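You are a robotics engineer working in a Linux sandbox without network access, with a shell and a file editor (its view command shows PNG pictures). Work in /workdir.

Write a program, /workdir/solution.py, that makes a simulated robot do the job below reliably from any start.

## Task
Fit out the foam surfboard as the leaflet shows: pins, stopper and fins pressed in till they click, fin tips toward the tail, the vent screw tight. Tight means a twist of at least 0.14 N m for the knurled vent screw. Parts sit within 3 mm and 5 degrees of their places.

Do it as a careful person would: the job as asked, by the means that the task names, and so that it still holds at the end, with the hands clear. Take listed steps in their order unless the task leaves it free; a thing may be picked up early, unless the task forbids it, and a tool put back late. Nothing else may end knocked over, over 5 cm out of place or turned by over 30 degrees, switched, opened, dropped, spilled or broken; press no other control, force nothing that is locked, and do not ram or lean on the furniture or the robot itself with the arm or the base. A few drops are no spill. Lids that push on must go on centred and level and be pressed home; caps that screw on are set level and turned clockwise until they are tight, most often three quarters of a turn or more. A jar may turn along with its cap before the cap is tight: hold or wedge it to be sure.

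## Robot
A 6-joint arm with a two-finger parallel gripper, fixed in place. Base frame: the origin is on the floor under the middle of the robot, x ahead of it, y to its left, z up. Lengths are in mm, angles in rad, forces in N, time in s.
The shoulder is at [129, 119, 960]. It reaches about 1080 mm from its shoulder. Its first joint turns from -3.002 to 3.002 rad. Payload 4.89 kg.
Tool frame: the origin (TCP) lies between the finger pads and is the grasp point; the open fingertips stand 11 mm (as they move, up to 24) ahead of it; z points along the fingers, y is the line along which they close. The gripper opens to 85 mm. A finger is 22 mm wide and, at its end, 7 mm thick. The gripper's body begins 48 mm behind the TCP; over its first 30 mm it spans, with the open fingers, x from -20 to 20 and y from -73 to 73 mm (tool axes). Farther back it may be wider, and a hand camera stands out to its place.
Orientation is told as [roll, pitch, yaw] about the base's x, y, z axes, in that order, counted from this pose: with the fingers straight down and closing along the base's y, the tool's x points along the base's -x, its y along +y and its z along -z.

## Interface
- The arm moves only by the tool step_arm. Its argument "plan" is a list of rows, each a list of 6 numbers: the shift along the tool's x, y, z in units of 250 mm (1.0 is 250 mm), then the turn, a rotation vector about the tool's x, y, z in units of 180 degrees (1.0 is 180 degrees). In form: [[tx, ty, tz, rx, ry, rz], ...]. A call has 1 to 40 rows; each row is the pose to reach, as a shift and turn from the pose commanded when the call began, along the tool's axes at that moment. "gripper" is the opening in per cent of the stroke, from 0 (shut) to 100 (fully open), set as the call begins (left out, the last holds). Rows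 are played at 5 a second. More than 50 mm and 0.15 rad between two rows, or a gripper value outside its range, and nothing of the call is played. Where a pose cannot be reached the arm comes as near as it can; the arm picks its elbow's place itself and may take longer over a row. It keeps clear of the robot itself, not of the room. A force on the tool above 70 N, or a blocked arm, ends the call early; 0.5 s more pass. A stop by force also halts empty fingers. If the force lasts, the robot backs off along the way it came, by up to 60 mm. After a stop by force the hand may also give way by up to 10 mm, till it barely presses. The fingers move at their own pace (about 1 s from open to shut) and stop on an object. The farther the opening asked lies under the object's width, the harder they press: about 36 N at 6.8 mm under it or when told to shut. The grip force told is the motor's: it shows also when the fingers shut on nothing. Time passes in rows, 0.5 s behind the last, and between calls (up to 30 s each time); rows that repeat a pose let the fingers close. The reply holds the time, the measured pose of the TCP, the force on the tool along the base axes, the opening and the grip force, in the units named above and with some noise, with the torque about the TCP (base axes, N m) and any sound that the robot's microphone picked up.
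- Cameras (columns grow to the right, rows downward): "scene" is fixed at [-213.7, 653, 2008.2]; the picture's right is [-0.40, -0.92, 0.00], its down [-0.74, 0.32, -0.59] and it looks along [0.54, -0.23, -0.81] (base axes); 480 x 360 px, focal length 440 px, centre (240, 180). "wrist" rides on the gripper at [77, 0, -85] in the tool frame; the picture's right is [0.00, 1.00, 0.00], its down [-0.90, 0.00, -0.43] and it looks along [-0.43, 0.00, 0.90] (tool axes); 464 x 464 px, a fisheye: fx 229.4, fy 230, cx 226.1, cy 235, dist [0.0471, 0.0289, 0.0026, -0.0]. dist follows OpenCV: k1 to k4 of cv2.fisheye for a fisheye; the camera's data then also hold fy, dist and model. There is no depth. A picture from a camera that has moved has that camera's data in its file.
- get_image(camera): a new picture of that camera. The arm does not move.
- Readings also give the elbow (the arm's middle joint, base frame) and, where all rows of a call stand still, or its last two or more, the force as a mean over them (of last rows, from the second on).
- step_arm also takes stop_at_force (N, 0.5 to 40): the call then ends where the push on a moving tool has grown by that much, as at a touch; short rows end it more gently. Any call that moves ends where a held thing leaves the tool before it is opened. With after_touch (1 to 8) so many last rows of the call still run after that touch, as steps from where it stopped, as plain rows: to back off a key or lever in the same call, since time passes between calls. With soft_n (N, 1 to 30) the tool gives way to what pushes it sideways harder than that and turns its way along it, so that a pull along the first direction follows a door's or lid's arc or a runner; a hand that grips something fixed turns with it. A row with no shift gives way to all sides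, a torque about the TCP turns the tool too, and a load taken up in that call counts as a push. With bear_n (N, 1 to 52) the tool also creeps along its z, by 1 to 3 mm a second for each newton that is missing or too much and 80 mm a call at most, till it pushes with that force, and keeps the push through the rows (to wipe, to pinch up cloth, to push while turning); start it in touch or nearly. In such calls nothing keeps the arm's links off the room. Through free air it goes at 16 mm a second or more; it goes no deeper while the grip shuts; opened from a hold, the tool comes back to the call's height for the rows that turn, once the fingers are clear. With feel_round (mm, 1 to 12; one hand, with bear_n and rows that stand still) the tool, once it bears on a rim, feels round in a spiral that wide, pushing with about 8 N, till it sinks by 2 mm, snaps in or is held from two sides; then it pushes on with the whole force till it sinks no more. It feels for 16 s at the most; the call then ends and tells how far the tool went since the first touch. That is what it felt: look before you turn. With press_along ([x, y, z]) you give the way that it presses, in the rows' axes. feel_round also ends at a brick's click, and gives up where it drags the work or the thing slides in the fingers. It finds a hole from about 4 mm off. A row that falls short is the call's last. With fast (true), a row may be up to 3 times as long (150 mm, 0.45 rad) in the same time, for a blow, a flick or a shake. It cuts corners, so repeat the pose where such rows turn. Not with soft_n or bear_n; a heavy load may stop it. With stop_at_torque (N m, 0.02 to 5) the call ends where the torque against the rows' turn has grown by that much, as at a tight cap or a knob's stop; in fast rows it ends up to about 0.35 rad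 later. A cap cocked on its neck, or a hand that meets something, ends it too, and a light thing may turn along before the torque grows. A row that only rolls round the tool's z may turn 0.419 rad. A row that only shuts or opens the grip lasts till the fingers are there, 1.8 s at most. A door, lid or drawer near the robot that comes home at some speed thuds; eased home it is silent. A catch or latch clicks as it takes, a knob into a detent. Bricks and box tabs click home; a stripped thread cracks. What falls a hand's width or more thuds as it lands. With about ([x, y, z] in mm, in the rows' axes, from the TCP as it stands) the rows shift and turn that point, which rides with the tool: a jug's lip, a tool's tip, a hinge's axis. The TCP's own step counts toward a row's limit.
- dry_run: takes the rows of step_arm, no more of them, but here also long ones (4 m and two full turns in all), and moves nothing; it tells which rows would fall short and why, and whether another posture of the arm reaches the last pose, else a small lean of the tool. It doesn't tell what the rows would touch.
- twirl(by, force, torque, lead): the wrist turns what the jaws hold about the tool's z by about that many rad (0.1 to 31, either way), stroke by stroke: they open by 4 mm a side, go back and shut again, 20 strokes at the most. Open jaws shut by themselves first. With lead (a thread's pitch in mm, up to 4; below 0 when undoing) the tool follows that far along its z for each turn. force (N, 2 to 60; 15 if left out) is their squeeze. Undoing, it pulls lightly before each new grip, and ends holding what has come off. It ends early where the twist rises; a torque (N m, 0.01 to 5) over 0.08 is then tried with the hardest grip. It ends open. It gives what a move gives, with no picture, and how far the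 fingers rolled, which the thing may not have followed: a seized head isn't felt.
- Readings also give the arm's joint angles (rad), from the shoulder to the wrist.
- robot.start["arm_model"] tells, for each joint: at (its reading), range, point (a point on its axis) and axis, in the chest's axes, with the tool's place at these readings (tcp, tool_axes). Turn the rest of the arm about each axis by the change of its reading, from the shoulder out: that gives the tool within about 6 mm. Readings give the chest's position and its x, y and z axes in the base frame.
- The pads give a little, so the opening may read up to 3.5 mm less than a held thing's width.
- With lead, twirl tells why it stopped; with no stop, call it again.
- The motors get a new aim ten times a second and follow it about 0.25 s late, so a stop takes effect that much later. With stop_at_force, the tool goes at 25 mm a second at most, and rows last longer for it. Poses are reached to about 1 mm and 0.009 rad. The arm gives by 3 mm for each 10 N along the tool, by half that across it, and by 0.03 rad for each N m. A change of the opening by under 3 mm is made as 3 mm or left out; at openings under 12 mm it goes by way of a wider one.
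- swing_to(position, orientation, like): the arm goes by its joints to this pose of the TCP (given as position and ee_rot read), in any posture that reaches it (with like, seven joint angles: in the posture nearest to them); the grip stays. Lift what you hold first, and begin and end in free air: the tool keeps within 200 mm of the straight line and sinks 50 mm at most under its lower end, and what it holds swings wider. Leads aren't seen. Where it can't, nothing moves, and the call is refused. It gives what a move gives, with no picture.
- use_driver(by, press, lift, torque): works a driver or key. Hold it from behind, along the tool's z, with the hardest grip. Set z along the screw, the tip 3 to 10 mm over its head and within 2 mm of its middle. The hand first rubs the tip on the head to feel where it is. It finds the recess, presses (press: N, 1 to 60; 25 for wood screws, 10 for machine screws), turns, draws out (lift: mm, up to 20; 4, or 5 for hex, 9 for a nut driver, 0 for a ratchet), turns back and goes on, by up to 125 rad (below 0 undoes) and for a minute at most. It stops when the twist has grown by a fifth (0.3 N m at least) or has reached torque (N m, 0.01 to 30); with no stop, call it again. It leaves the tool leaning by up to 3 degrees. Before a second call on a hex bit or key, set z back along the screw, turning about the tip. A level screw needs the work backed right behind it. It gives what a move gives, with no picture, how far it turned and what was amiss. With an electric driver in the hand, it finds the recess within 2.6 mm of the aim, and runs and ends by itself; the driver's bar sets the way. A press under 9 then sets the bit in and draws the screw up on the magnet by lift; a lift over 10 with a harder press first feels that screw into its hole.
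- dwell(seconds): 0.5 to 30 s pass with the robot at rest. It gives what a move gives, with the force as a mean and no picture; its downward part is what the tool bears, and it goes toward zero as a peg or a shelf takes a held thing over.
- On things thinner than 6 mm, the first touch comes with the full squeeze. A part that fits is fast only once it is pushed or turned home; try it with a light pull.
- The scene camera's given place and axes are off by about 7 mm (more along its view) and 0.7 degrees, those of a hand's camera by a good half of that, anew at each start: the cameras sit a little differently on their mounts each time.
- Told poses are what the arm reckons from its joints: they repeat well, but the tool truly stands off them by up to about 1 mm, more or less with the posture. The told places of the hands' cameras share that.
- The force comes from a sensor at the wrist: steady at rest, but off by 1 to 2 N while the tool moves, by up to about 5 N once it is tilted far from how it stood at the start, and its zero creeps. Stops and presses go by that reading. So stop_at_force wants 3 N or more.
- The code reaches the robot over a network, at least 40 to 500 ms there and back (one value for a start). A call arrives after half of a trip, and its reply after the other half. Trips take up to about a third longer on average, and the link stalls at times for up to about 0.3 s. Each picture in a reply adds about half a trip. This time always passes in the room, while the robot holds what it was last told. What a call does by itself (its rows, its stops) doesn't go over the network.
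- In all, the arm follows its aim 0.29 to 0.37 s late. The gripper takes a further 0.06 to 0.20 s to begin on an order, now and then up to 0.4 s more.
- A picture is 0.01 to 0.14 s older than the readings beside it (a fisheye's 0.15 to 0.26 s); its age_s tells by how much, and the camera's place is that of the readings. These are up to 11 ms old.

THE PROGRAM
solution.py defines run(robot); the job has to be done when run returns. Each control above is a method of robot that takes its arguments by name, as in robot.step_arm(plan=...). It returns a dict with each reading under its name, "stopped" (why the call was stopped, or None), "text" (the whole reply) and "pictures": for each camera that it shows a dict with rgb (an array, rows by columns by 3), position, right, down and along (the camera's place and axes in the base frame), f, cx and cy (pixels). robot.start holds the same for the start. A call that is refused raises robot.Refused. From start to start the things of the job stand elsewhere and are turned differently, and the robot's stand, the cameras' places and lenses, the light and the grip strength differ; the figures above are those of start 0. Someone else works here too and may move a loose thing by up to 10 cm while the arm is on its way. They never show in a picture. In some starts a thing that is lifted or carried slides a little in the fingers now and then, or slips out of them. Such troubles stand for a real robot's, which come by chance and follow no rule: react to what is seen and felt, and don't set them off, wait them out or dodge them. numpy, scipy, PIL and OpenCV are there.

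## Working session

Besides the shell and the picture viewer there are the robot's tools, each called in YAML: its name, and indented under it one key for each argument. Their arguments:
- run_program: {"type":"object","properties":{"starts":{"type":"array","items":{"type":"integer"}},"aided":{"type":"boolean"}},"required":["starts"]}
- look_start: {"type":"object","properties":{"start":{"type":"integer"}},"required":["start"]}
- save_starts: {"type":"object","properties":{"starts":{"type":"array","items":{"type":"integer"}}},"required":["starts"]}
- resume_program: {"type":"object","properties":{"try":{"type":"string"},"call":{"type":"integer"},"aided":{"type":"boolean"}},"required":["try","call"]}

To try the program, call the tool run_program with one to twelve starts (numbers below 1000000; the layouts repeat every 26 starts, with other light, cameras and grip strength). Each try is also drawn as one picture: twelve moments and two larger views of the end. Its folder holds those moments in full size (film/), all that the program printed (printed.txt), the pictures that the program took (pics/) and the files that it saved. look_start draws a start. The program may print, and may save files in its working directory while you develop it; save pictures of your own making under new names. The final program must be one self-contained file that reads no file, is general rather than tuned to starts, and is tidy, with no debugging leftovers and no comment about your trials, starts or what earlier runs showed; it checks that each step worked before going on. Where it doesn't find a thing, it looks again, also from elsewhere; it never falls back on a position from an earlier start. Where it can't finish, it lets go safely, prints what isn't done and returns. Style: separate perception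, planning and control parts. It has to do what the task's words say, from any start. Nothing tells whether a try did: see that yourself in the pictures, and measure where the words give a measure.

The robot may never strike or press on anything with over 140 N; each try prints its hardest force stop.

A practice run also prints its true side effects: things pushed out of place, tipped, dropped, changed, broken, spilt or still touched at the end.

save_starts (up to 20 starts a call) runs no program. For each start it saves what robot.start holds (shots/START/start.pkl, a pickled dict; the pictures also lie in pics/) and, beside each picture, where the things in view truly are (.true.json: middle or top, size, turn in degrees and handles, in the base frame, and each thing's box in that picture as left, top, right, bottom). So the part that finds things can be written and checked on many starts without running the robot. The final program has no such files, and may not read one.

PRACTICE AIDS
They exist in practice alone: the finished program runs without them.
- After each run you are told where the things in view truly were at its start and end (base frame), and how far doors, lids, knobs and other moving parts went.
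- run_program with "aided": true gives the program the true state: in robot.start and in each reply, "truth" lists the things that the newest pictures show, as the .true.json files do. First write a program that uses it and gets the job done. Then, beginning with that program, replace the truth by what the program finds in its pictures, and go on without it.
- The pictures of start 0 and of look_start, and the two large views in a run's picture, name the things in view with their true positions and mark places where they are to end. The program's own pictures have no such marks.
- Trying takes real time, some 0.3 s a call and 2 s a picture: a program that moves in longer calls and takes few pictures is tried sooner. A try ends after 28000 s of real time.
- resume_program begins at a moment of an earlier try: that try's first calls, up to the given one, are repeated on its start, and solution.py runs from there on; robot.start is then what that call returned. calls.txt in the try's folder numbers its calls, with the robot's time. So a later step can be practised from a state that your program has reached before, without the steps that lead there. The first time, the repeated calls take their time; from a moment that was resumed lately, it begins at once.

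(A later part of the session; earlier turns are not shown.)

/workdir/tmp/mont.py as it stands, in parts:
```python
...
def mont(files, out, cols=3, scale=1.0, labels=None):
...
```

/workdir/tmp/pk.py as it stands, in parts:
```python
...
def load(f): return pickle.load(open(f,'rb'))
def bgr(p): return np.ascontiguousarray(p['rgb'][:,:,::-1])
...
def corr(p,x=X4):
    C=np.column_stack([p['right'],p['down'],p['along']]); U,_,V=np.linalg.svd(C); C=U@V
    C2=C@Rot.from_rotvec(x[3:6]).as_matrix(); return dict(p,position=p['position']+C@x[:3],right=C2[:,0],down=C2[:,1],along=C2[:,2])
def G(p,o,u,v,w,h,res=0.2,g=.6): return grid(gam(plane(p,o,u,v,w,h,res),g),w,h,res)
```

```bash
cd /workdir && cat dev/base.py dev/e2.py tmp/pk.py tmp/mont.py tmp/cal1.py
```

```text
import math, pickle, time
import numpy as np, cv2
from scipy.spatial.transform import Rotation as Rot

R0 = np.diag([-1.0, 1.0, -1.0])
def rot_of(rpy): return Rot.from_euler('xyz', rpy).as_matrix() @ R0
def rpy_of(R): return Rot.from_matrix(R @ R0).as_euler('xyz')
def down(yaw): return rot_of([0, 0, yaw])
CAM_P = np.array([77., 0, -85]); CAM_Z = np.array([-0.4305, 0, 0.9025])

class Arm:
    def __init__(s, robot):
        s.r = robot; s.take(robot.start); s.n = 0
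    def take(s, rep):
        s.rep = rep
        if 'position' in rep:
            s.p = np.array(rep['position'], float); s.R = rot_of(rep['ee_rot'])
        return rep
    def rows(s, p, R, step=45., turn=0.14):
        d = s.R.T @ (np.array(p, float) - s.p); w = Rot.from_matrix(s.R.T @ R).as_rotvec()
        n = max(1, math.ceil(np.linalg.norm(d) / step), math.ceil(np.linalg.norm(w) / turn))
        return [list(d * k / n / 250) + list(w * k / n / math.pi) for k in range(1, n + 1)]
    def move(s, p, R=None, step=45., hold=0, quiet=False, **kw):
        R = s.R if R is None else R
        rows = s.rows(p, R, step); rows += [rows[-1]] * hold
        rep = s.take(s.r.step_arm(plan=rows, **kw))
        if not quiet: s.say('move')
        return rep
    def say(s, tag=''):
        r = s.rep
        print(tag, 't', r.get('clock'), 'p', r.get('position'), 'rot', r.get('ee_rot'), 'F', r.get('wrist_force'), 'T', r.get('torque'), 'w', r.get('gripper_width'), 'gf', r.get('grasp_force'), 'stop', r.get('stopped'))
    def shot(s, name, cam='wrist'):
        rep = s.r.get_image(camera=cam)
        pic = rep['pictures'][cam]
        pickle.dump(dict(pic, tcp=s.p, R=s.R, truth=rep.get('truth')), open(name + '.pkl', 'wb'))
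        return pic
def cam_pose(eye, target, upish):
    """tool pose that puts the camera at eye looking at target; upish: picture's up"""
    z = np.array(target, float) - eye; z /= np.linalg.norm(z)
    x = np.cross(z, upish); x /= np.linalg.norm(x); y = np.cross(z, x)
    C = np.column_stack([x, y, z])
    Ct = np.column_stack([[0, 1, 0], [-0.9025, 0, -0.4305], CAM_Z])
    R = Rot.from_matrix(C @ Ct.T).as_matrix()
    return np.array(eye) - R @ CAM_P, R
def tip(w): return 11 + math.sqrt(57.5**2 - (37 - (85.4 - w) / 2)**2) - 44
def extra(rep):
    keys = ('clock','position','ee_rot','wrist_force','torque','gripper_width','grasp_force','joint','elbow','chest','stops so far')
    return ' | '.join(l for l in rep['text'].split('\n') if not l.startswith(keys))
def _say(s, tag=''):
    r = s.rep
    print(tag, r.get('clock'), r.get('position'), r.get('ee_rot'), 'F', r.get('wrist_force'), 'T', r.get('torque'), 'w', r.get('gripper_width'), r.get('grasp_force'), extra(r))
Arm.say = _say
def settle(a, p, R, tol=0.35):
    for i in range(4):
        a.move(p, R, quiet=True)
        if np.linalg.norm(a.p - p) < tol: break
    a.say('settled %d' % i)
def rel(a, dz, step=45., hold=0, tag='rel', **kw):
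    n = max(1, math.ceil(abs(dz) / step)); rows = [[0, 0, dz * k / n / 250, 0, 0, 0] for k in range(1, n + 1)]
    a.take(a.r.step_arm(plan=rows + [rows[-1]] * hold, **kw)); a.say(tag)
def grip(a, w): rel(a, 0, tag='grip', gripper=w / 0.85)
def true(a, name):
    t = a.r.get_image(camera='scene')['truth']
    t = t['things'] if isinstance(t, dict) else t
    print('   TRUE', [(x['centre'], x['yaw'], x['tilt']) for x in t if name in x['name']])
def truth(a, name, near):
    t = a.r.get_image(camera='wrist')['truth']
    c = [x for x in t if name in x['name']]
    x = min(c, key=lambda x: np.hypot(x['centre'][0]-near[0], x['centre'][1]-near[1]))
    return np.array(x['centre']), math.radians(x['yaw'] + 90), x['tilt']
def _say(s, tag=''):
    r = s.rep
    print(tag, r.get('clock'), r.get('position'), 'F', r.get('wrist_force'), 'T', r.get('torque'), 'w', r.get('gripper_width'), r.get('grasp_force'), extra(r).replace("the commanded pose now lies on the row's line, as far along as the tool got",''))
Arm.say = _say
def run(robot):
    a = Arm(robot); Arm.say = lambda s, tag='': None
    T = robot.start['truth']
    f=[x for x in T if x['name']=='centre fin'][0]; Y=math.radians(f['yaw']+90); B=Rot.from_euler('z',Y).as_matrix()
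    O=np.array([*f['centre'][:2],830])-B@[130,380,0]
    W=lambda u,v,z: np.array([*(O+B@[u,v,0])[:2],z])
    R=down(Y)
    def cur(name,near,pick=False):
        c=[x for x in a.rep['truth'] if name in x['name'] and not (pick and name=='box' and (np.array(x['centre'])-O)@B[:,1]<255)] or [x for x in a.rep['truth'] if name in x['name']]
        x=min(c,key=lambda x:np.linalg.norm(np.array(x['centre'])-near)); return np.array(x['centre']),math.radians(x['yaw']+90),x['tilt']
    def look(): a.rep['truth']=robot.get_image(camera='wrist')['truth']
    def go(p,R,**k): a.move(p,R,quiet=True,**k)
    jobs=[('box',x['centre'],t,755,34,8,950,0) for x,t in zip(sorted([x for x in T if 'box' in x['name']],key=lambda x:-(np.array(x['centre'])-O)@B[:,1])[:2],[(0,0),(120,122)])]
    jobs+=[('pin',W(u,v,765),t,769.5,18,32.5,930,0) for (u,v),t in zip([(-50,-265),(-50,-325),(0,-265),(0,-325),(50,-265),(50,-325)],[(-64,0),(64,0),(56,122),(184,122),(56,-122),(184,-122)])]
    jobs+=[('stopper',W(105,-325,768),(-40,-80),770,30,19,930,0),('vent',W(105,-265,769),(155,0),770,28,17,930,0)]
    jobs+=[('side fin',W(130,260,805),(120,122),800,7,64,1040,10),('centre fin',W(130,380,810),(0,0),800,7,64,1040,10)]
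    go([*a.p[:2],1100],a.R)
    for n,(name,c,t,z,w,h,H,du) in enumerate(jobs):
        c=np.array(c,float); go([*a.p[:2],max(H,a.p[2])],a.R); go([*c[:2],max(H,a.p[2])],R,gripper=(w+16)/.85)
        go([*c[:2],900 if du else 830],R); look()
        for i in range(3):
            c2,yaw,_=cur(name,c,True); Rg=down(yaw) if name=='box' else R
            if np.linalg.norm(c2-c)>4: print(n,name,'MOVED',i,(c2-c)@B,a.rep['clock']); go([*a.p[:2],830],a.R); go([*c2[:2],830],Rg)
            c=c2; g=np.array([*(c+B@[du,0,0])[:2],z+tip(w)]); go(g,Rg)
        grip(a,0); off0=a.R.T@(cur(name,c)[0]-a.p); log=[]; bad=False
        def chk(tag):
            nonlocal bad
            q,_,tilt=cur(name,a.p+a.R@off0); d=a.R.T@(q-a.p)-off0
            if (np.abs(d).max()>1.7 or tilt>2 or 'heard' in a.rep['text'] or a.rep['stopped']):
                log.append(f"{tag} t={a.rep['clock']} d={d.round(1)} tilt={tilt} w={a.rep['gripper_width']} at={((q-O)@B).round()} {extra(a.rep)[:90]}"); bad=True
        P=W(*t,830)
        rel(a,-10,step=3); chk('lift0 F%s'%a.rep['wrist_force']); rel(a,-15,step=3); chk('lift'); go([*a.p[:2],H],Rg); chk('up'); p0=a.p.copy()
        for k in (1,2): go(p0+(np.array([*P[:2],H])-p0)*k/2,R); chk('carry%d'%k)
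        for k in range(3): go(P+[0,0,h+(18 if name=='box' else 0)-(8 if name=='box' else 0)+tip(w)],R)
        chk('over')
        if log:
            print(n,name,'\n   '.join(log[:1]+log[1:][-1:])); a.shot('bad%d'%n)
        rel(a,0,hold=12,bear_n=8 if name in('box','vent') else 24); txt=extra(a.rep)
        grip(a,w+14); rel(a,-40); q,_,tilt=cur(name,P)
        if 'snap' not in txt and name not in ('box','vent'): print(n,name,'NO SNAP',((q-P)@B).round(1),tilt)
import pickle, numpy as np, cv2
def load(f): return pickle.load(open(f,'rb'))
def bgr(p): return np.ascontiguousarray(p['rgb'][:,:,::-1])
def project(p,X):
    X=np.asarray(X,float); d=X-p['position']; x=d@p['right']; y=d@p['down']; z=d@p['along']
    if p.get('model')=='fisheye':
        r=np.hypot(x,y)+1e-12; t=np.arctan2(r,z); k=p['dist']; t2=t*t
        td=t*(1+t2*(k[0]+t2*(k[1]+t2*(k[2]+t2*k[3]))))
        return np.stack([p['cx']+p['f']*td*x/r,p['cy']+p['fy']*td*y/r],-1)
    return np.stack([p['cx']+p['f']*x/z,p['cy']+p['f']*y/z],-1)
def plane(p,o,u,v,w,h,res):
    i,j=np.meshgrid(np.arange(int(w/res)),np.arange(int(h/res)))
    X=np.array(o)+(i*res-w/2)[...,None]*np.array(u)+(j*res-h/2)[...,None]*np.array(v)
    m=project(p,X).astype(np.float32)
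    return cv2.remap(bgr(p),m[...,0],m[...,1],cv2.INTER_CUBIC)
def ray(p,uv):
    uv=np.asarray(uv,float)
    x=(uv[...,0]-p['cx'])/p['f']; y=(uv[...,1]-p['cy'])/p.get('fy',p['f'])
    if p.get('model')=='fisheye':
        td=np.hypot(x,y)+1e-12; k=p['dist']; t=td.copy()
        for _ in range(12):
            t2=t*t; t=t-(t*(1+t2*(k[0]+t2*(k[1]+t2*(k[2]+t2*k[3]))))-td)/(1+t2*(3*k[0]+t2*(5*k[1]+t2*7*k[2])))
        s=np.sin(t)/td; x,y,z=x*s,y*s,np.cos(t)
    else: z=np.ones_like(x)
    d=x[...,None]*p['right']+y[...,None]*p['down']+z[...,None]*p['along']
    return d/np.linalg.norm(d,axis=-1,keepdims=True)
def tri(obs):
    A=np.zeros((3,3));b=np.zeros(3)
    for p,uv in obs:
        d=ray(p,np.array(uv,float)); M=np.eye(3)-np.outer(d,d); A+=M; b+=M@p['position']
    X=np.linalg.solve(A,b)
    return X.round(1),[np.round(project(p,X)-uv,1) for p,uv in obs]
def grid(im,w,h,res,step=10):
    im=im.copy(); H,W=im.shape[:2]
    for a in range(-int(w/2//step)*step,int(w/2)+1,step):
        x=int(round((a+w/2)/res)); cv2.line(im,(x,0),(x,8),(0,255,255),1); cv2.putText(im,str(a),(x-10,20),0,0.33,(0,255,255),1)
        for b in range(-int(h/2//step)*step,int(h/2)+1,step):
            y=int(round((b+h/2)/res)); cv2.circle(im,(x,y),1,(255,255,0),-1)
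    for b in range(-int(h/2//step)*step,int(h/2)+1,step):
        y=int(round((b+h/2)/res)); cv2.putText(im,str(b),(0,y+4),0,0.33,(0,255,255),1)
    return im
def gam(im,g=0.55): return (255*(im/255.)**g).astype(np.uint8)
from scipy.spatial.transform import Rotation as Rot
X4=np.array([-4.5549,-2.8653,-7.2592,.0049,.0019,-.0009])
def corr(p,x=X4):
    C=np.column_stack([p['right'],p['down'],p['along']]); U,_,V=np.linalg.svd(C); C=U@V
    C2=C@Rot.from_rotvec(x[3:6]).as_matrix(); return dict(p,position=p['position']+C@x[:3],right=C2[:,0],down=C2[:,1],along=C2[:,2])
def G(p,o,u,v,w,h,res=0.2,g=.6): return grid(gam(plane(p,o,u,v,w,h,res),g),w,h,res)
import sys, cv2, numpy as np
def mont(files, out, cols=3, scale=1.0, labels=None):
    ims=[cv2.imread(f) if isinstance(f,str) else f for f in files]
    ims=[cv2.resize(i,None,fx=scale,fy=scale,interpolation=cv2.INTER_CUBIC) if scale!=1 else i.copy() for i in ims]
    h=max(i.shape[0] for i in ims); w=max(i.shape[1] for i in ims)
    rows=(len(ims)+cols-1)//cols
    M=np.zeros((rows*h,cols*w,3),np.uint8)
    for k,i in enumerate(ims):
        if labels: cv2.putText(i,str(labels[k]),(4,16),0,0.55,(0,255,255),1,cv2.LINE_AA)
        M[k//cols*h:k//cols*h+i.shape[0],k%cols*w:k%cols*w+i.shape[1]]=i
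    cv2.imwrite(out,M)
if __name__=='__main__':
    mont(sys.argv[4:],sys.argv[1],int(sys.argv[2]),float(sys.argv[3]),[f.split('/')[-1] for f in sys.argv[4:]])
from pk import *; from mont import *
from scipy.optimize import least_squares
from scipy.spatial.transform import Rotation as Rot
from scipy.ndimage import map_coordinates, gaussian_filter1d
P=[load('../runs/006_start4/k%d.pkl'%k) for k in (0,1,2,3,4,5,6,9)]
F=np.array([[-64,0],[64,0],[56,122],[184,122],[56,-122],[184,-122],[155,0],[-40,-80.]]); RAD=[4]*6+[16,16]
def corr(p,x):
    C=np.column_stack([p['right'],p['down'],p['along']]); U,_,V=np.linalg.svd(C); C=U@V
    C2=C@Rot.from_rotvec(x[3:6]).as_matrix(); q=dict(p,position=p['position']+C@x[:3],right=C2[:,0],down=C2[:,1],along=C2[:,2])
    if len(x)>6: q['f']=p['f']+x[6]; q['fy']=p['fy']+x[6]; q['cx']=p['cx']+x[7]; q['cy']=p['cy']+x[8]
    return q
def circle(p,c,r,reach):
    g=p['rgb'][...,2].astype(float)
    if reach>4:
        w=2*(reach+r); im=plane(p,c,[1,0,0],[0,1,0],w*2,w*2,.5)[...,0].astype(np.float32)
        n=int(r*1.6/.5); yy,xx=np.mgrid[-n:n+1,-n:n+1]*.5; T=(np.hypot(xx,yy)>r).astype(np.float32)
        m=cv2.matchTemplate(im,T,cv2.TM_CCOEFF_NORMED); yy,xx=np.mgrid[:m.shape[0],:m.shape[1]]; dx=(xx+n)*.5-w; dy=(yy+n)*.5-w
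        m[np.hypot(dx,dy)>reach]=-1; k=m.argmax()
        if m.flat[k]<.75: return None
        c=c+[dx.flat[k],dy.flat[k],0]
    for it in range(2):
        a=np.arange(32)*np.pi/16; n=np.stack([np.cos(a),np.sin(a),0*a],1); s=np.arange(-2.5,2.51,.1)
        uv=project(p,c+n[:,None]*(r+s)[None,:,None]); v=map_coordinates(g,[uv[...,1],uv[...,0]],order=3)
        d=gaussian_filter1d(v,4,axis=1,order=1); k=d.argmax(1); e=r+s[k]
        A=np.column_stack([n[:,:2],np.ones(32)]); x=least_squares(lambda x:A@x-e,[0,0,r],loss='soft_l1',f_scale=.2).x
        c=c+[x[0],x[1],0]
    if np.std(A@x-e)>.5: return None
    return project(p,c),x[2]
x=np.zeros(6); X=np.column_stack([F+[698,-125],np.full(8,825.)])
for it in range(3):
    obs=[]
    for i,p in enumerate(P):
        q=corr(p,x)
        for j in range(8):
            o=circle(q,X[j],RAD[j],14 if it==0 else 4.5)
            if o: obs.append((i,j,o[0],o[1]))
    def res(v,n=6):
        Q=[corr(p,v[:n]) for p in P]; Y=v[n:].reshape(8,3)
        return np.concatenate([project(Q[i],Y[j])-uv for i,j,uv,_ in obs])
    r=least_squares(res,np.r_[x,X.ravel()],loss='soft_l1',f_scale=.5); x=r.x[:6]; X=r.x[6:].reshape(8,3)
    print(len(obs),x.round(4),np.std(r.fun))
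print(X.round(2)); print([np.mean([o[3] for o in obs if o[1]==j]).round(2) for j in range(8)])
e=r.fun.reshape(-1,2)
for i in range(len(P)):
    m=np.array([o[0]==i for o in obs]); print(i,m.sum(),e[m].mean(0).round(2),e[m].std(0).round(2))
r=least_squares(lambda v:res(v,9),np.r_[x,0,0,0,X.ravel()],loss='soft_l1',f_scale=.5); print(r.x[:9].round(4),np.std(r.fun)); print(r.x[9:].reshape(8,3).round(2))
```

```bash
cd /workdir && ls runs/004_start4 runs/005_start4 runs/006_start4 runs/012_start4 && cat dev/e1.py && python3 -c "
import pickle
s=pickle.load(open('shots/0/start.pkl','rb'))
for k,v in s.items():
    if k=='pictures':
        for c,p in v.items(): print(c,{a:(b if a!='rgb' else b.shape) for a,b in p.items()})
    elif k=='text': print(v)
    else: print(k,v)
"
```

```text
runs/004_start4:
a.pkl
b.pkl
c.pkl
calls.txt
d.pkl
e.pkl
f.pkl
film
film.png
pics
printed.txt
solution.py

runs/005_start4:
calls.txt
film
film.png
l0.pkl
l1.pkl
l2.pkl
l3.pkl
l4.pkl
l5.pkl
l6.pkl
l7.pkl
pics
printed.txt
s0.pkl
s1.pkl
s10.pkl
s2.pkl
s3.pkl
s4.pkl
s5.pkl
s6.pkl
s7.pkl
s8.pkl
s9.pkl
solution.py

runs/006_start4:
calls.txt
closed.pkl
film
film.png
k0.pkl
k1.pkl
k2.pkl
k3.pkl
k4.pkl
k5.pkl
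k6.pkl
k7.pkl
k8.pkl
k9.pkl
pics
printed.txt
solution.py

runs/012_start4:
box_0.pkl
box_1.pkl
box_2.pkl
box_3.pkl
box_a.pkl
box_held.pkl
calls.txt
centre fin_0.pkl
centre fin_1.pkl
centre fin_2.pkl
centre fin_3.pkl
centre fin_a.pkl
centre fin_held.pkl
film
film.png
pics
pin_0.pkl
pin_1.pkl
pin_2.pkl
pin_3.pkl
pin_a.pkl
pin_held.pkl
printed.txt
scene.pkl
side fin_0.pkl
side fin_1.pkl
side fin_2.pkl
side fin_3.pkl
side fin_a.pkl
side fin_held.pkl
solution.py
stopper_0.pkl
stopper_1.pkl
stopper_2.pkl
stopper_3.pkl
stopper_a.pkl
stopper_held.pkl
vent_0.pkl
vent_1.pkl
vent_2.pkl
vent_3.pkl
vent_a.pkl
vent_held.pkl
w0.pkl
w20.pkl
w45.pkl
w85.pkl
def run(robot):
    a = Arm(robot); Arm.say = lambda s, tag='': None
    O=np.array([691,-130,830.]); R=down(0)
    def go(p,R=R,**k): a.move(p,R,quiet=True,**k)
    items=[('centre fin',(831,250),800,7,(260,60),60),('side fin',(831,130),800,7,(260,-90),60),('pin',(641,-395),769.5,18,(20,60),40),('vent',(796,-395),770,28,(60,-50),40),('stopper',(796,-455),770,30,(-20,-45),40),('box',(655,258),755,34,(10,105),50)]
    for name,(x,y),z,w,(u,v),h in items:
        go([*a.p[:2],1020]); go([x,y,1020],gripper=(w+16)/.85); go([x,y,900]); a.shot(name+'_a')
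        c,yaw,_=truth(a,name,(x,y))
        if name=='box': x,y=c[:2]
        settle(a,np.array([x,y,z+tip(w)]),R); grip(a,0); rel(a,-25,step=3); go([x,y,1000]); go([*(O+[u,v,0])[:2],1000])
        go(O+[u,v,h+tip(w)],rot_of([{'centre fin':-.3,'side fin':-.3,'box':0.9}.get(name,0),0,0]) ); a.shot(name+'_held'); grip(a,50); a.take(robot.dwell(seconds=3))
        go([*a.p[:2],960]); c,yaw,t=truth(a,name,O+[u,v,0]); print(name,c-O,round(math.degrees(yaw)),t)
        for k,(dx,dy,ya,pi) in enumerate([(70,0,0,0),(0,0,0,0),(0,0,1.57,-.5),(0,0,-1.57,-.5)]):
            go(c+[dx,dy,70 if 'fin' in name else 45],rot_of([0,pi,ya]),gripper=100); a.take(robot.dwell(seconds=.5)); a.shot(name+'_%d'%k)
        go([*a.p[:2],960])
    for w in (0,20,45,85):
        go([800,-130,900],gripper=w/.85,hold=6); a.shot('w%d'%w)
    go([600,0,1100],rot_of([0,0,0.3])); a.shot('scene','scene')
stopped None
clock: 0.0
position: [571.7, -142.8, 1135.3]
ee_rot: [0.0, 0.0, 0.0]
wrist_force: [0.0, 0.0, 0.0]
torque: [0.0, 0.0, 0.0]
gripper_width: 85.2
grasp_force: 0.2
joint angles: [-0.527, 0.052, 0.0, 1.538, 1.588, 1.571, -0.527]
elbow: [82.9, -5.1, 1384.1]
chest position: [0.2, -0.0, 959.9]
chest axes: [[1.0, 0.0004, 0.0], [-0.0004, 1.0, 0.0], [0.0, 0.0, 1.0]]
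clock 0.0
position [571.7, -142.8, 1135.3]
ee_rot [0.0, 0.0, 0.0]
wrist_force [0.0, 0.0, 0.0]
torque [0.0, 0.0, 0.0]
gripper_width 85.2
grasp_force 0.2
joint angles [-0.527, 0.052, 0.0, 1.538, 1.588, 1.571, -0.527]
elbow [82.9, -5.1, 1384.1]
chest position [0.2, -0.0, 959.9]
chest axes [[1.0, 0.0004, 0.0], [-0.0004, 1.0, 0.0], [0.0, 0.0, 1.0]]
scene {'position': array([-213.7,  653. , 2008.2]), 'right': array([-0.397 , -0.9178,  0.    ]), 'down': array([-0.7429,  0.3213, -0.5872]), 'along': array([ 0.5389, -0.2331, -0.8094]), 'f': 440.1, 'cx': 240.0, 'cy': 180.0, 'age_s': 0.095, 'rgb': (360, 480, 3)}
wrist {'position': array([ 494.7, -143.3, 1219.8]), 'right': array([-8.e-04,  1.e+00, -9.e-04]), 'down': array([0.9025, 0.0011, 0.4305]), 'along': array([ 4.305e-01, -4.000e-04, -9.025e-01]), 'f': 229.4, 'cx': 226.1, 'cy': 235.0, 'fy': 230.0, 'dist': array([ 0.0471,  0.0289,  0.0026, -0.    ]), 'model': 'fisheye', 'age_s': 0.184, 'rgb': (464, 464, 3)}
arm_model {'at': [-0.52761, 0.05201, 0.0, 1.53694, 1.58912, 1.57027, -0.52744], 'range': [[-2.96706, 2.96706], [-1.65806, 1.95477], [0.0, 0.0], [0.03491, 2.86234], [-1.15192, 4.76475], [-2.96706, 2.96706], [-3.05433, 3.05433]], 'point': [[60.0, 0.0, 0.0], [129.5, 119.2, 0.0], [129.5, 119.2, 0.0], [82.6, -5.1, 424.4], [421.2, -202.4, 417.3], [485.2, -92.7, 417.3], [571.6, -143.0, 317.3]], 'axis': [[0.0, 0.0, 1.0], [0.5035, 0.864, 0.0], [0.0, 0.0, 0.0], [0.5035, 0.864, 0.0], [-0.5035, -0.864, 0.0], [-0.864, 0.5035, -0.0002], [0.0004, 0.0003, -1.0]], 'slides': [False, False, False, False, False, False, False], 'tcp': [571.7, -142.9, 175.3], 'tool_axes': [[-1.0, 0.0002, -0.0004], [0.0002, 1.0, 0.0003], [0.0004, 0.0003, -1.0]]}
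```

View /workdir/tmp/m1.png

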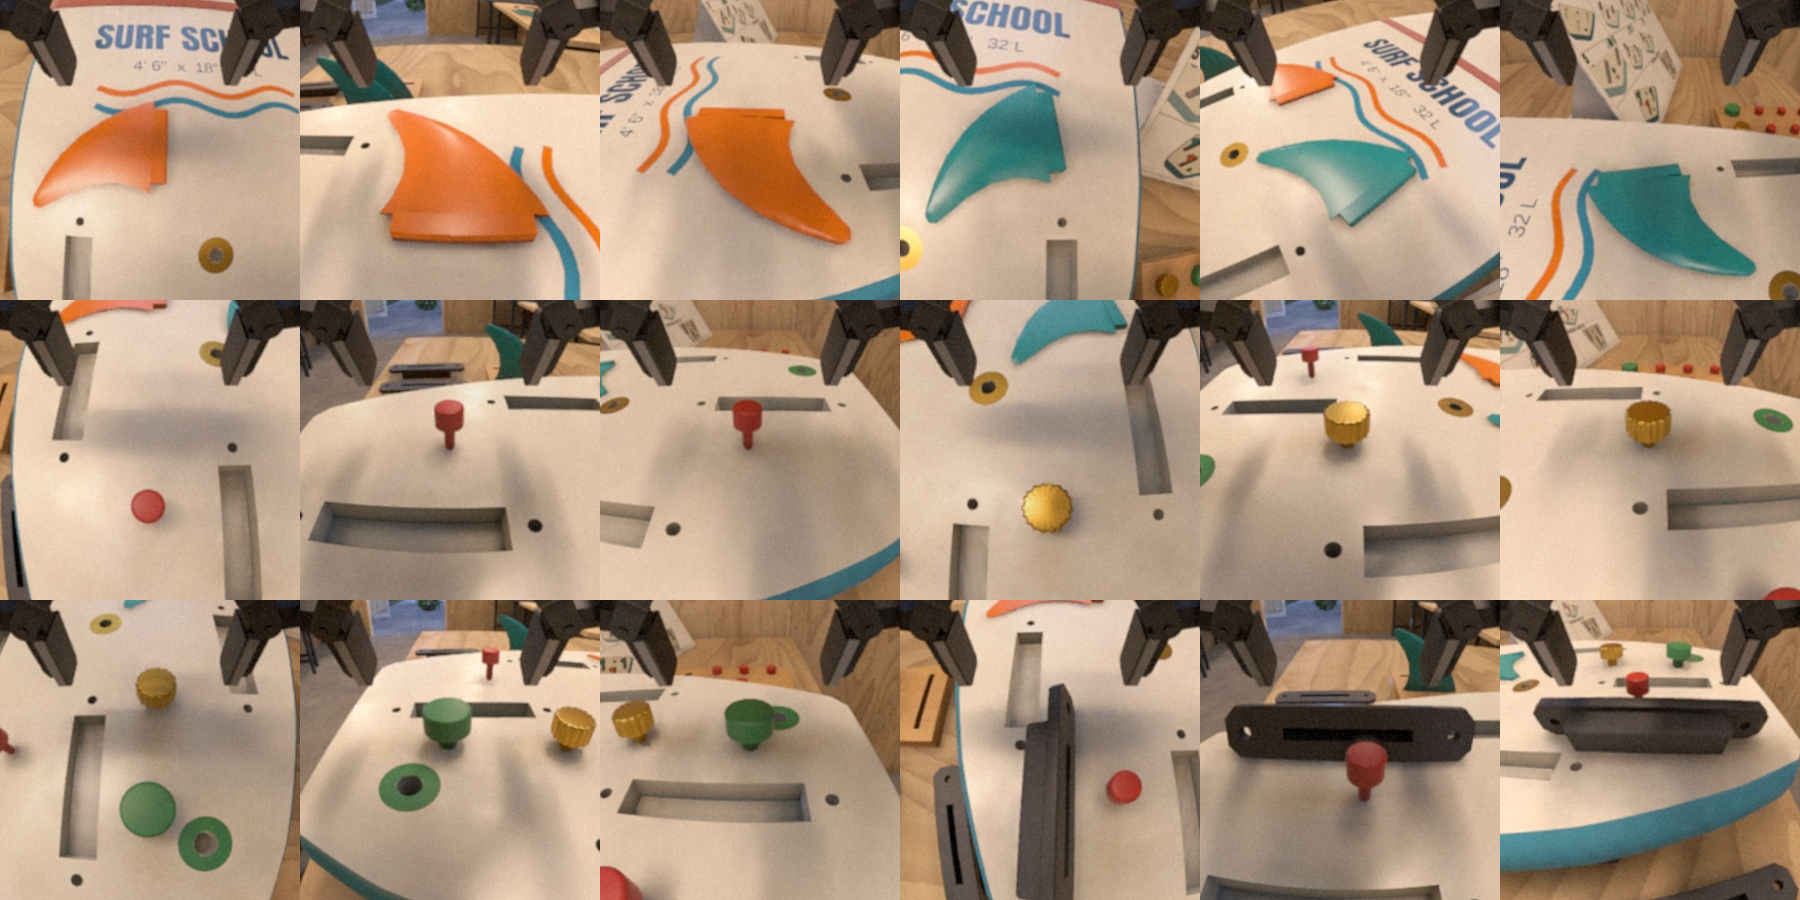

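```bash
cd /workdir/tmp && cat ../runs/012_start4/printed.txt | head -20 && cat > f1.py <<'E'
from pk import *; from mont import *
D='../runs/012_start4/'
ims=[]
for n in ['centre fin','side fin']:
    for k in (1,2):
        p=corr(load(D+'%s_%d.pkl'%(n,k))); t=[x for x in p['truth'] if x['name']==n]; t=min(t,key=lambda x:-x['centre'][2])
        if k==1: print(t)
        c=np.array(t['centre']); c[2]=833.5
        ims.append(G(p,c,[1,0,0],[0,-1,0],180,180,0.22,0.8))
mont(ims,'m1.png',2)
E
python3 f1.py
```

```text
centre fin [250. 106.   4.] 236 91
side fin [252. -84.  52.] 1 28
pin [20. 60. 17.] 0 0
vent [ 61. -50.  13.] 0 0
stopper [-19. -45.  14.] 1 0
box [ 11. 102.  15.] -2 70
{'name': 'centre fin', 'centre': [941.0, -24.0, 833.0], 'size': [7.0, 118.0, 125.0], 'yaw': 90.0, 'tilt': 91, 'foot_top_z': [829.0, 838.0]}
{'name': 'side fin', 'centre': [935.0, -194.0, 833.0], 'size': [7.0, 118.0, 115.0], 'yaw': 102.0, 'tilt': 91, 'foot_top_z': [829.0, 838.0]}
```

View /workdir/tmp/m1.png

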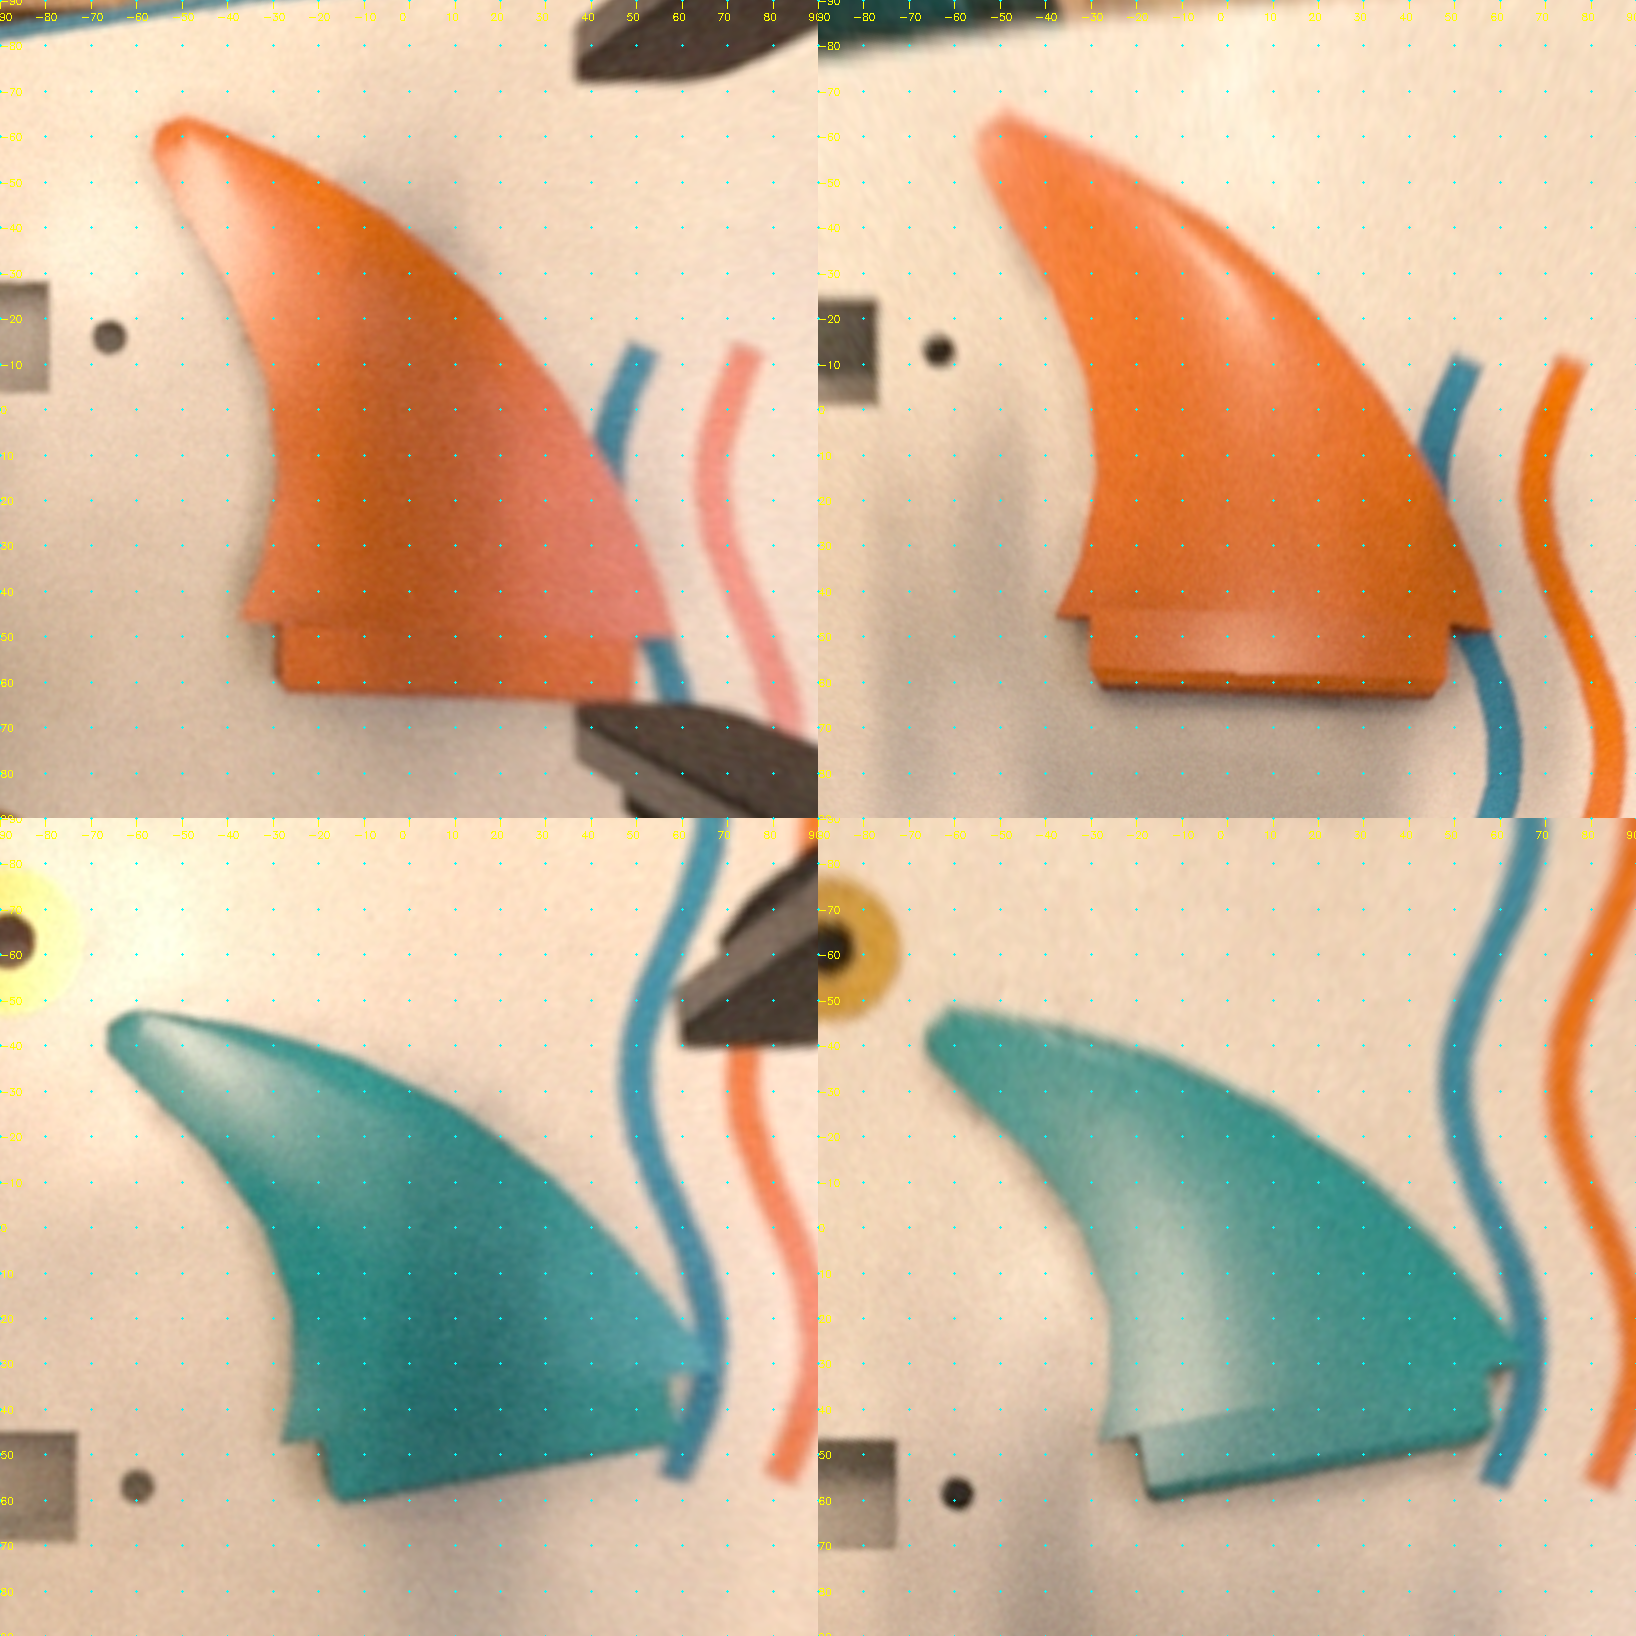

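```bash
cd /workdir/tmp && cat > f2.py <<'E'
from pk import *; from mont import *
D='../runs/012_start4/'
ims=[]
for n,o,a in [('centre fin',(10.5,48.3),2.1),('side fin',(19.5,38.5),-10.7)]:
    p=corr(load(D+'%s_%d.pkl'%(n,1))); t=[x for x in p['truth'] if x['name']==n]; t=min(t,key=lambda x:-x['centre'][2])
    c=np.array(t['centre']); c[2]=833.5; a=np.radians(a)
    u=np.array([np.cos(a),-np.sin(a),0]); z=np.array([np.sin(a),np.cos(a),0])
    c=c+[o[0],-o[1],0]
    ims.append(G(p,c+z*50,u,-z,160,140,0.2,0.8))
for n in ['pin','vent','stopper']:
  for k in (2,):
    p=corr(load(D+'%s_%d.pkl'%(n,k))); t=[x for x in p['truth'] if n in x['name']]; t=min(t,key=lambda x:-x['centre'][2]); print(t)
    c=np.array(t['centre']); c[2]=850
    ims.append(G(p,c,[1,0,0],[0,0,-1],60,60,0.11,0.8))
mont([np.hstack(ims[:2]),np.hstack(ims[2:])],'m1.png',1)
E
python3 f2.py
```

```text
{'name': 'push pin', 'centre': [711.0, -70.0, 847.0], 'size': [18.0, 18.0, 33.0], 'yaw': -90.0, 'tilt': 0, 'foot_top_z': [830.0, 863.0]}
{'name': 'knurled vent screw', 'centre': [752.0, -180.0, 843.0], 'size': [28.0, 28.0, 26.0], 'yaw': -90.0, 'tilt': 0, 'foot_top_z': [830.0, 856.0]}
{'name': 'leash stopper', 'centre': [672.0, -175.0, 844.0], 'size': [30.0, 30.0, 28.0], 'yaw': -89.0, 'tilt': 0, 'foot_top_z': [830.0, 858.0]}
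```

View /workdir/tmp/m1.png

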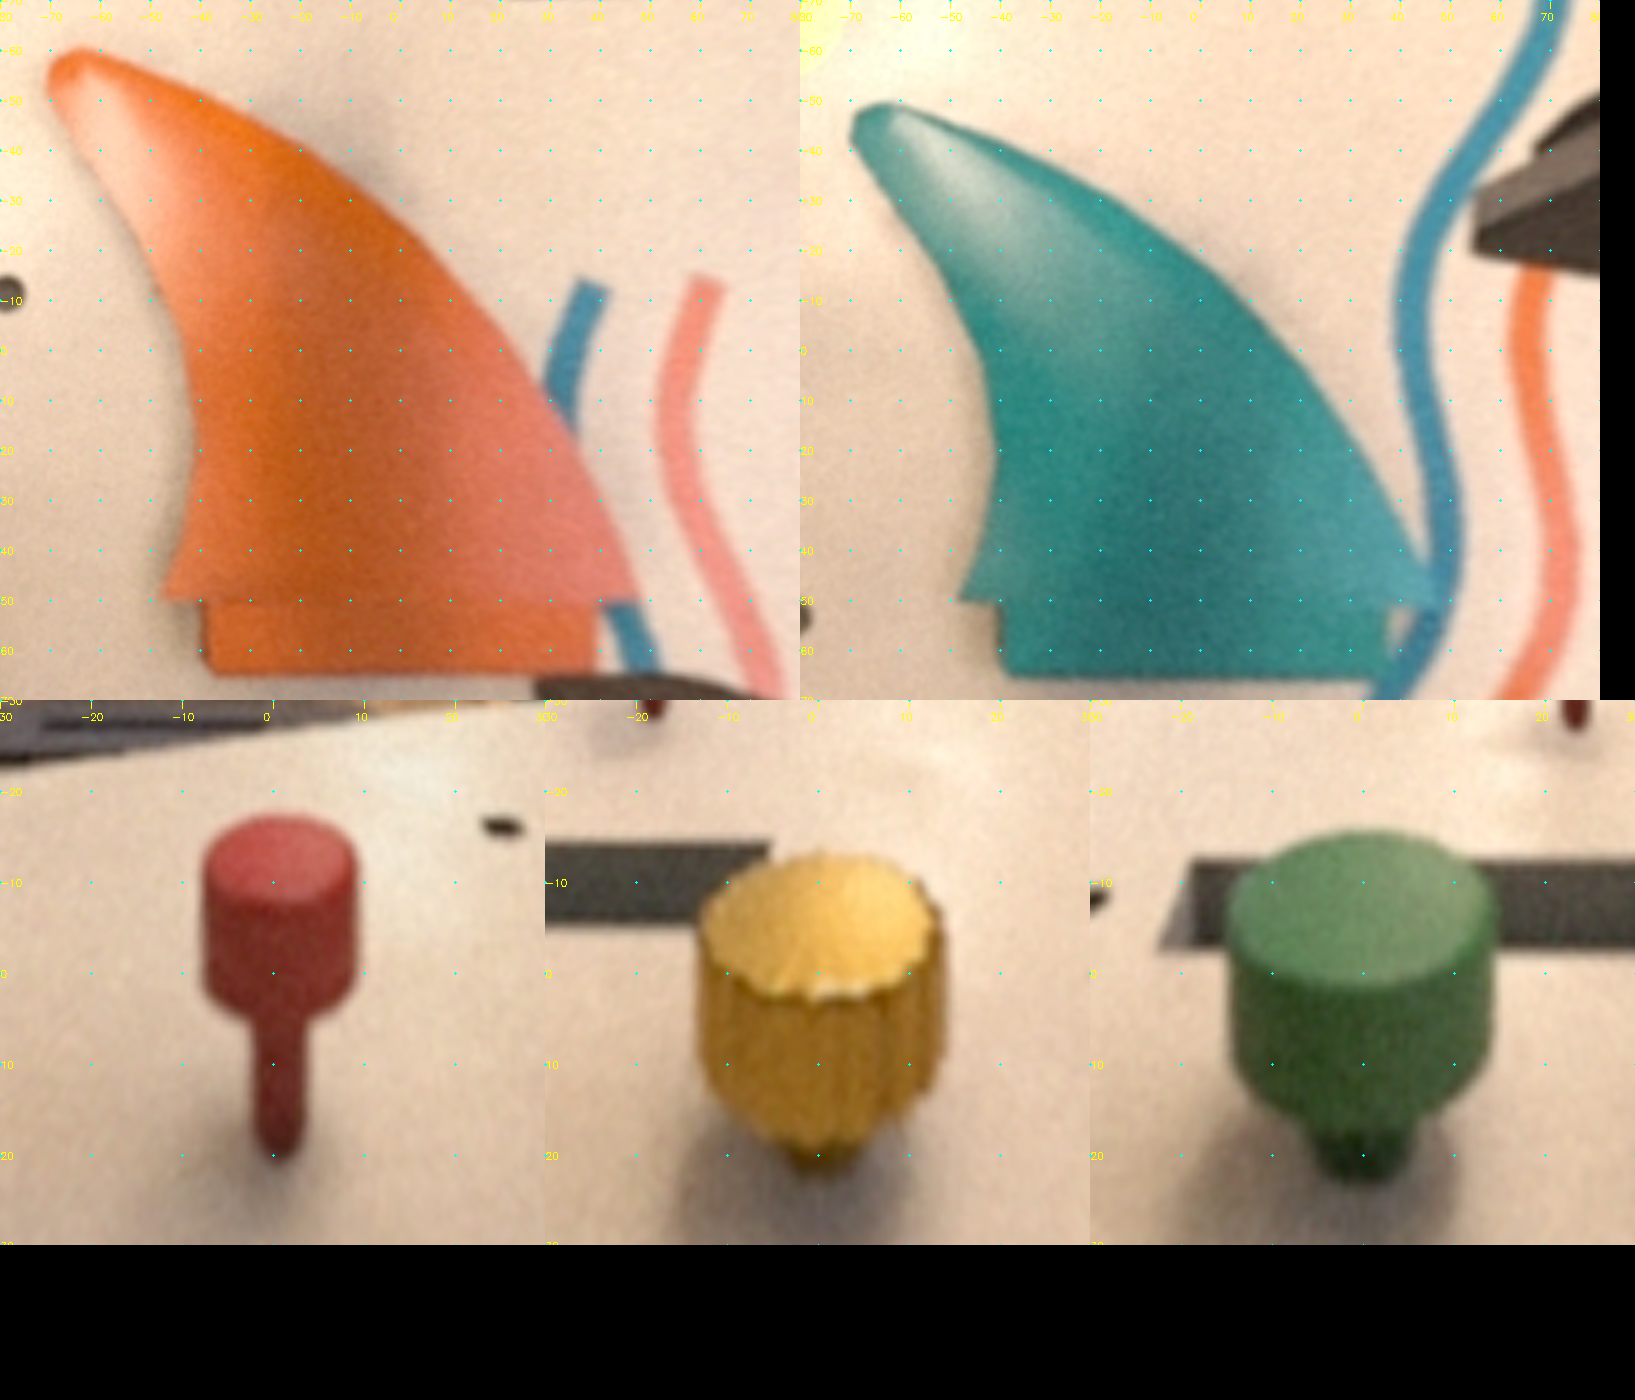

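```bash
cd /workdir
df -h /workdir | tail -1; ls runs/012_start4/pics | head -5; cd tmp && python3 -c "
from pk import *; from mont import *
ims=[bgr(load('../shots/%d/start.pkl'%i)['pictures']['wrist']) for i in range(24)]
mont(ims,'m1.png',6,0.68,list(range(24)))
ims=[bgr(load('../shots/%d/start.pkl'%i)['pictures']['scene']) for i in range(0,24,2)]
mont(ims,'m2.png',4,1,list(range(0,24,2)))
"
```

```text
/dev/vda        252G  1.7G   80G   3% /
000_scene.json
000_scene.png
000_wrist.json
000_wrist.png
005_wrist.json
```

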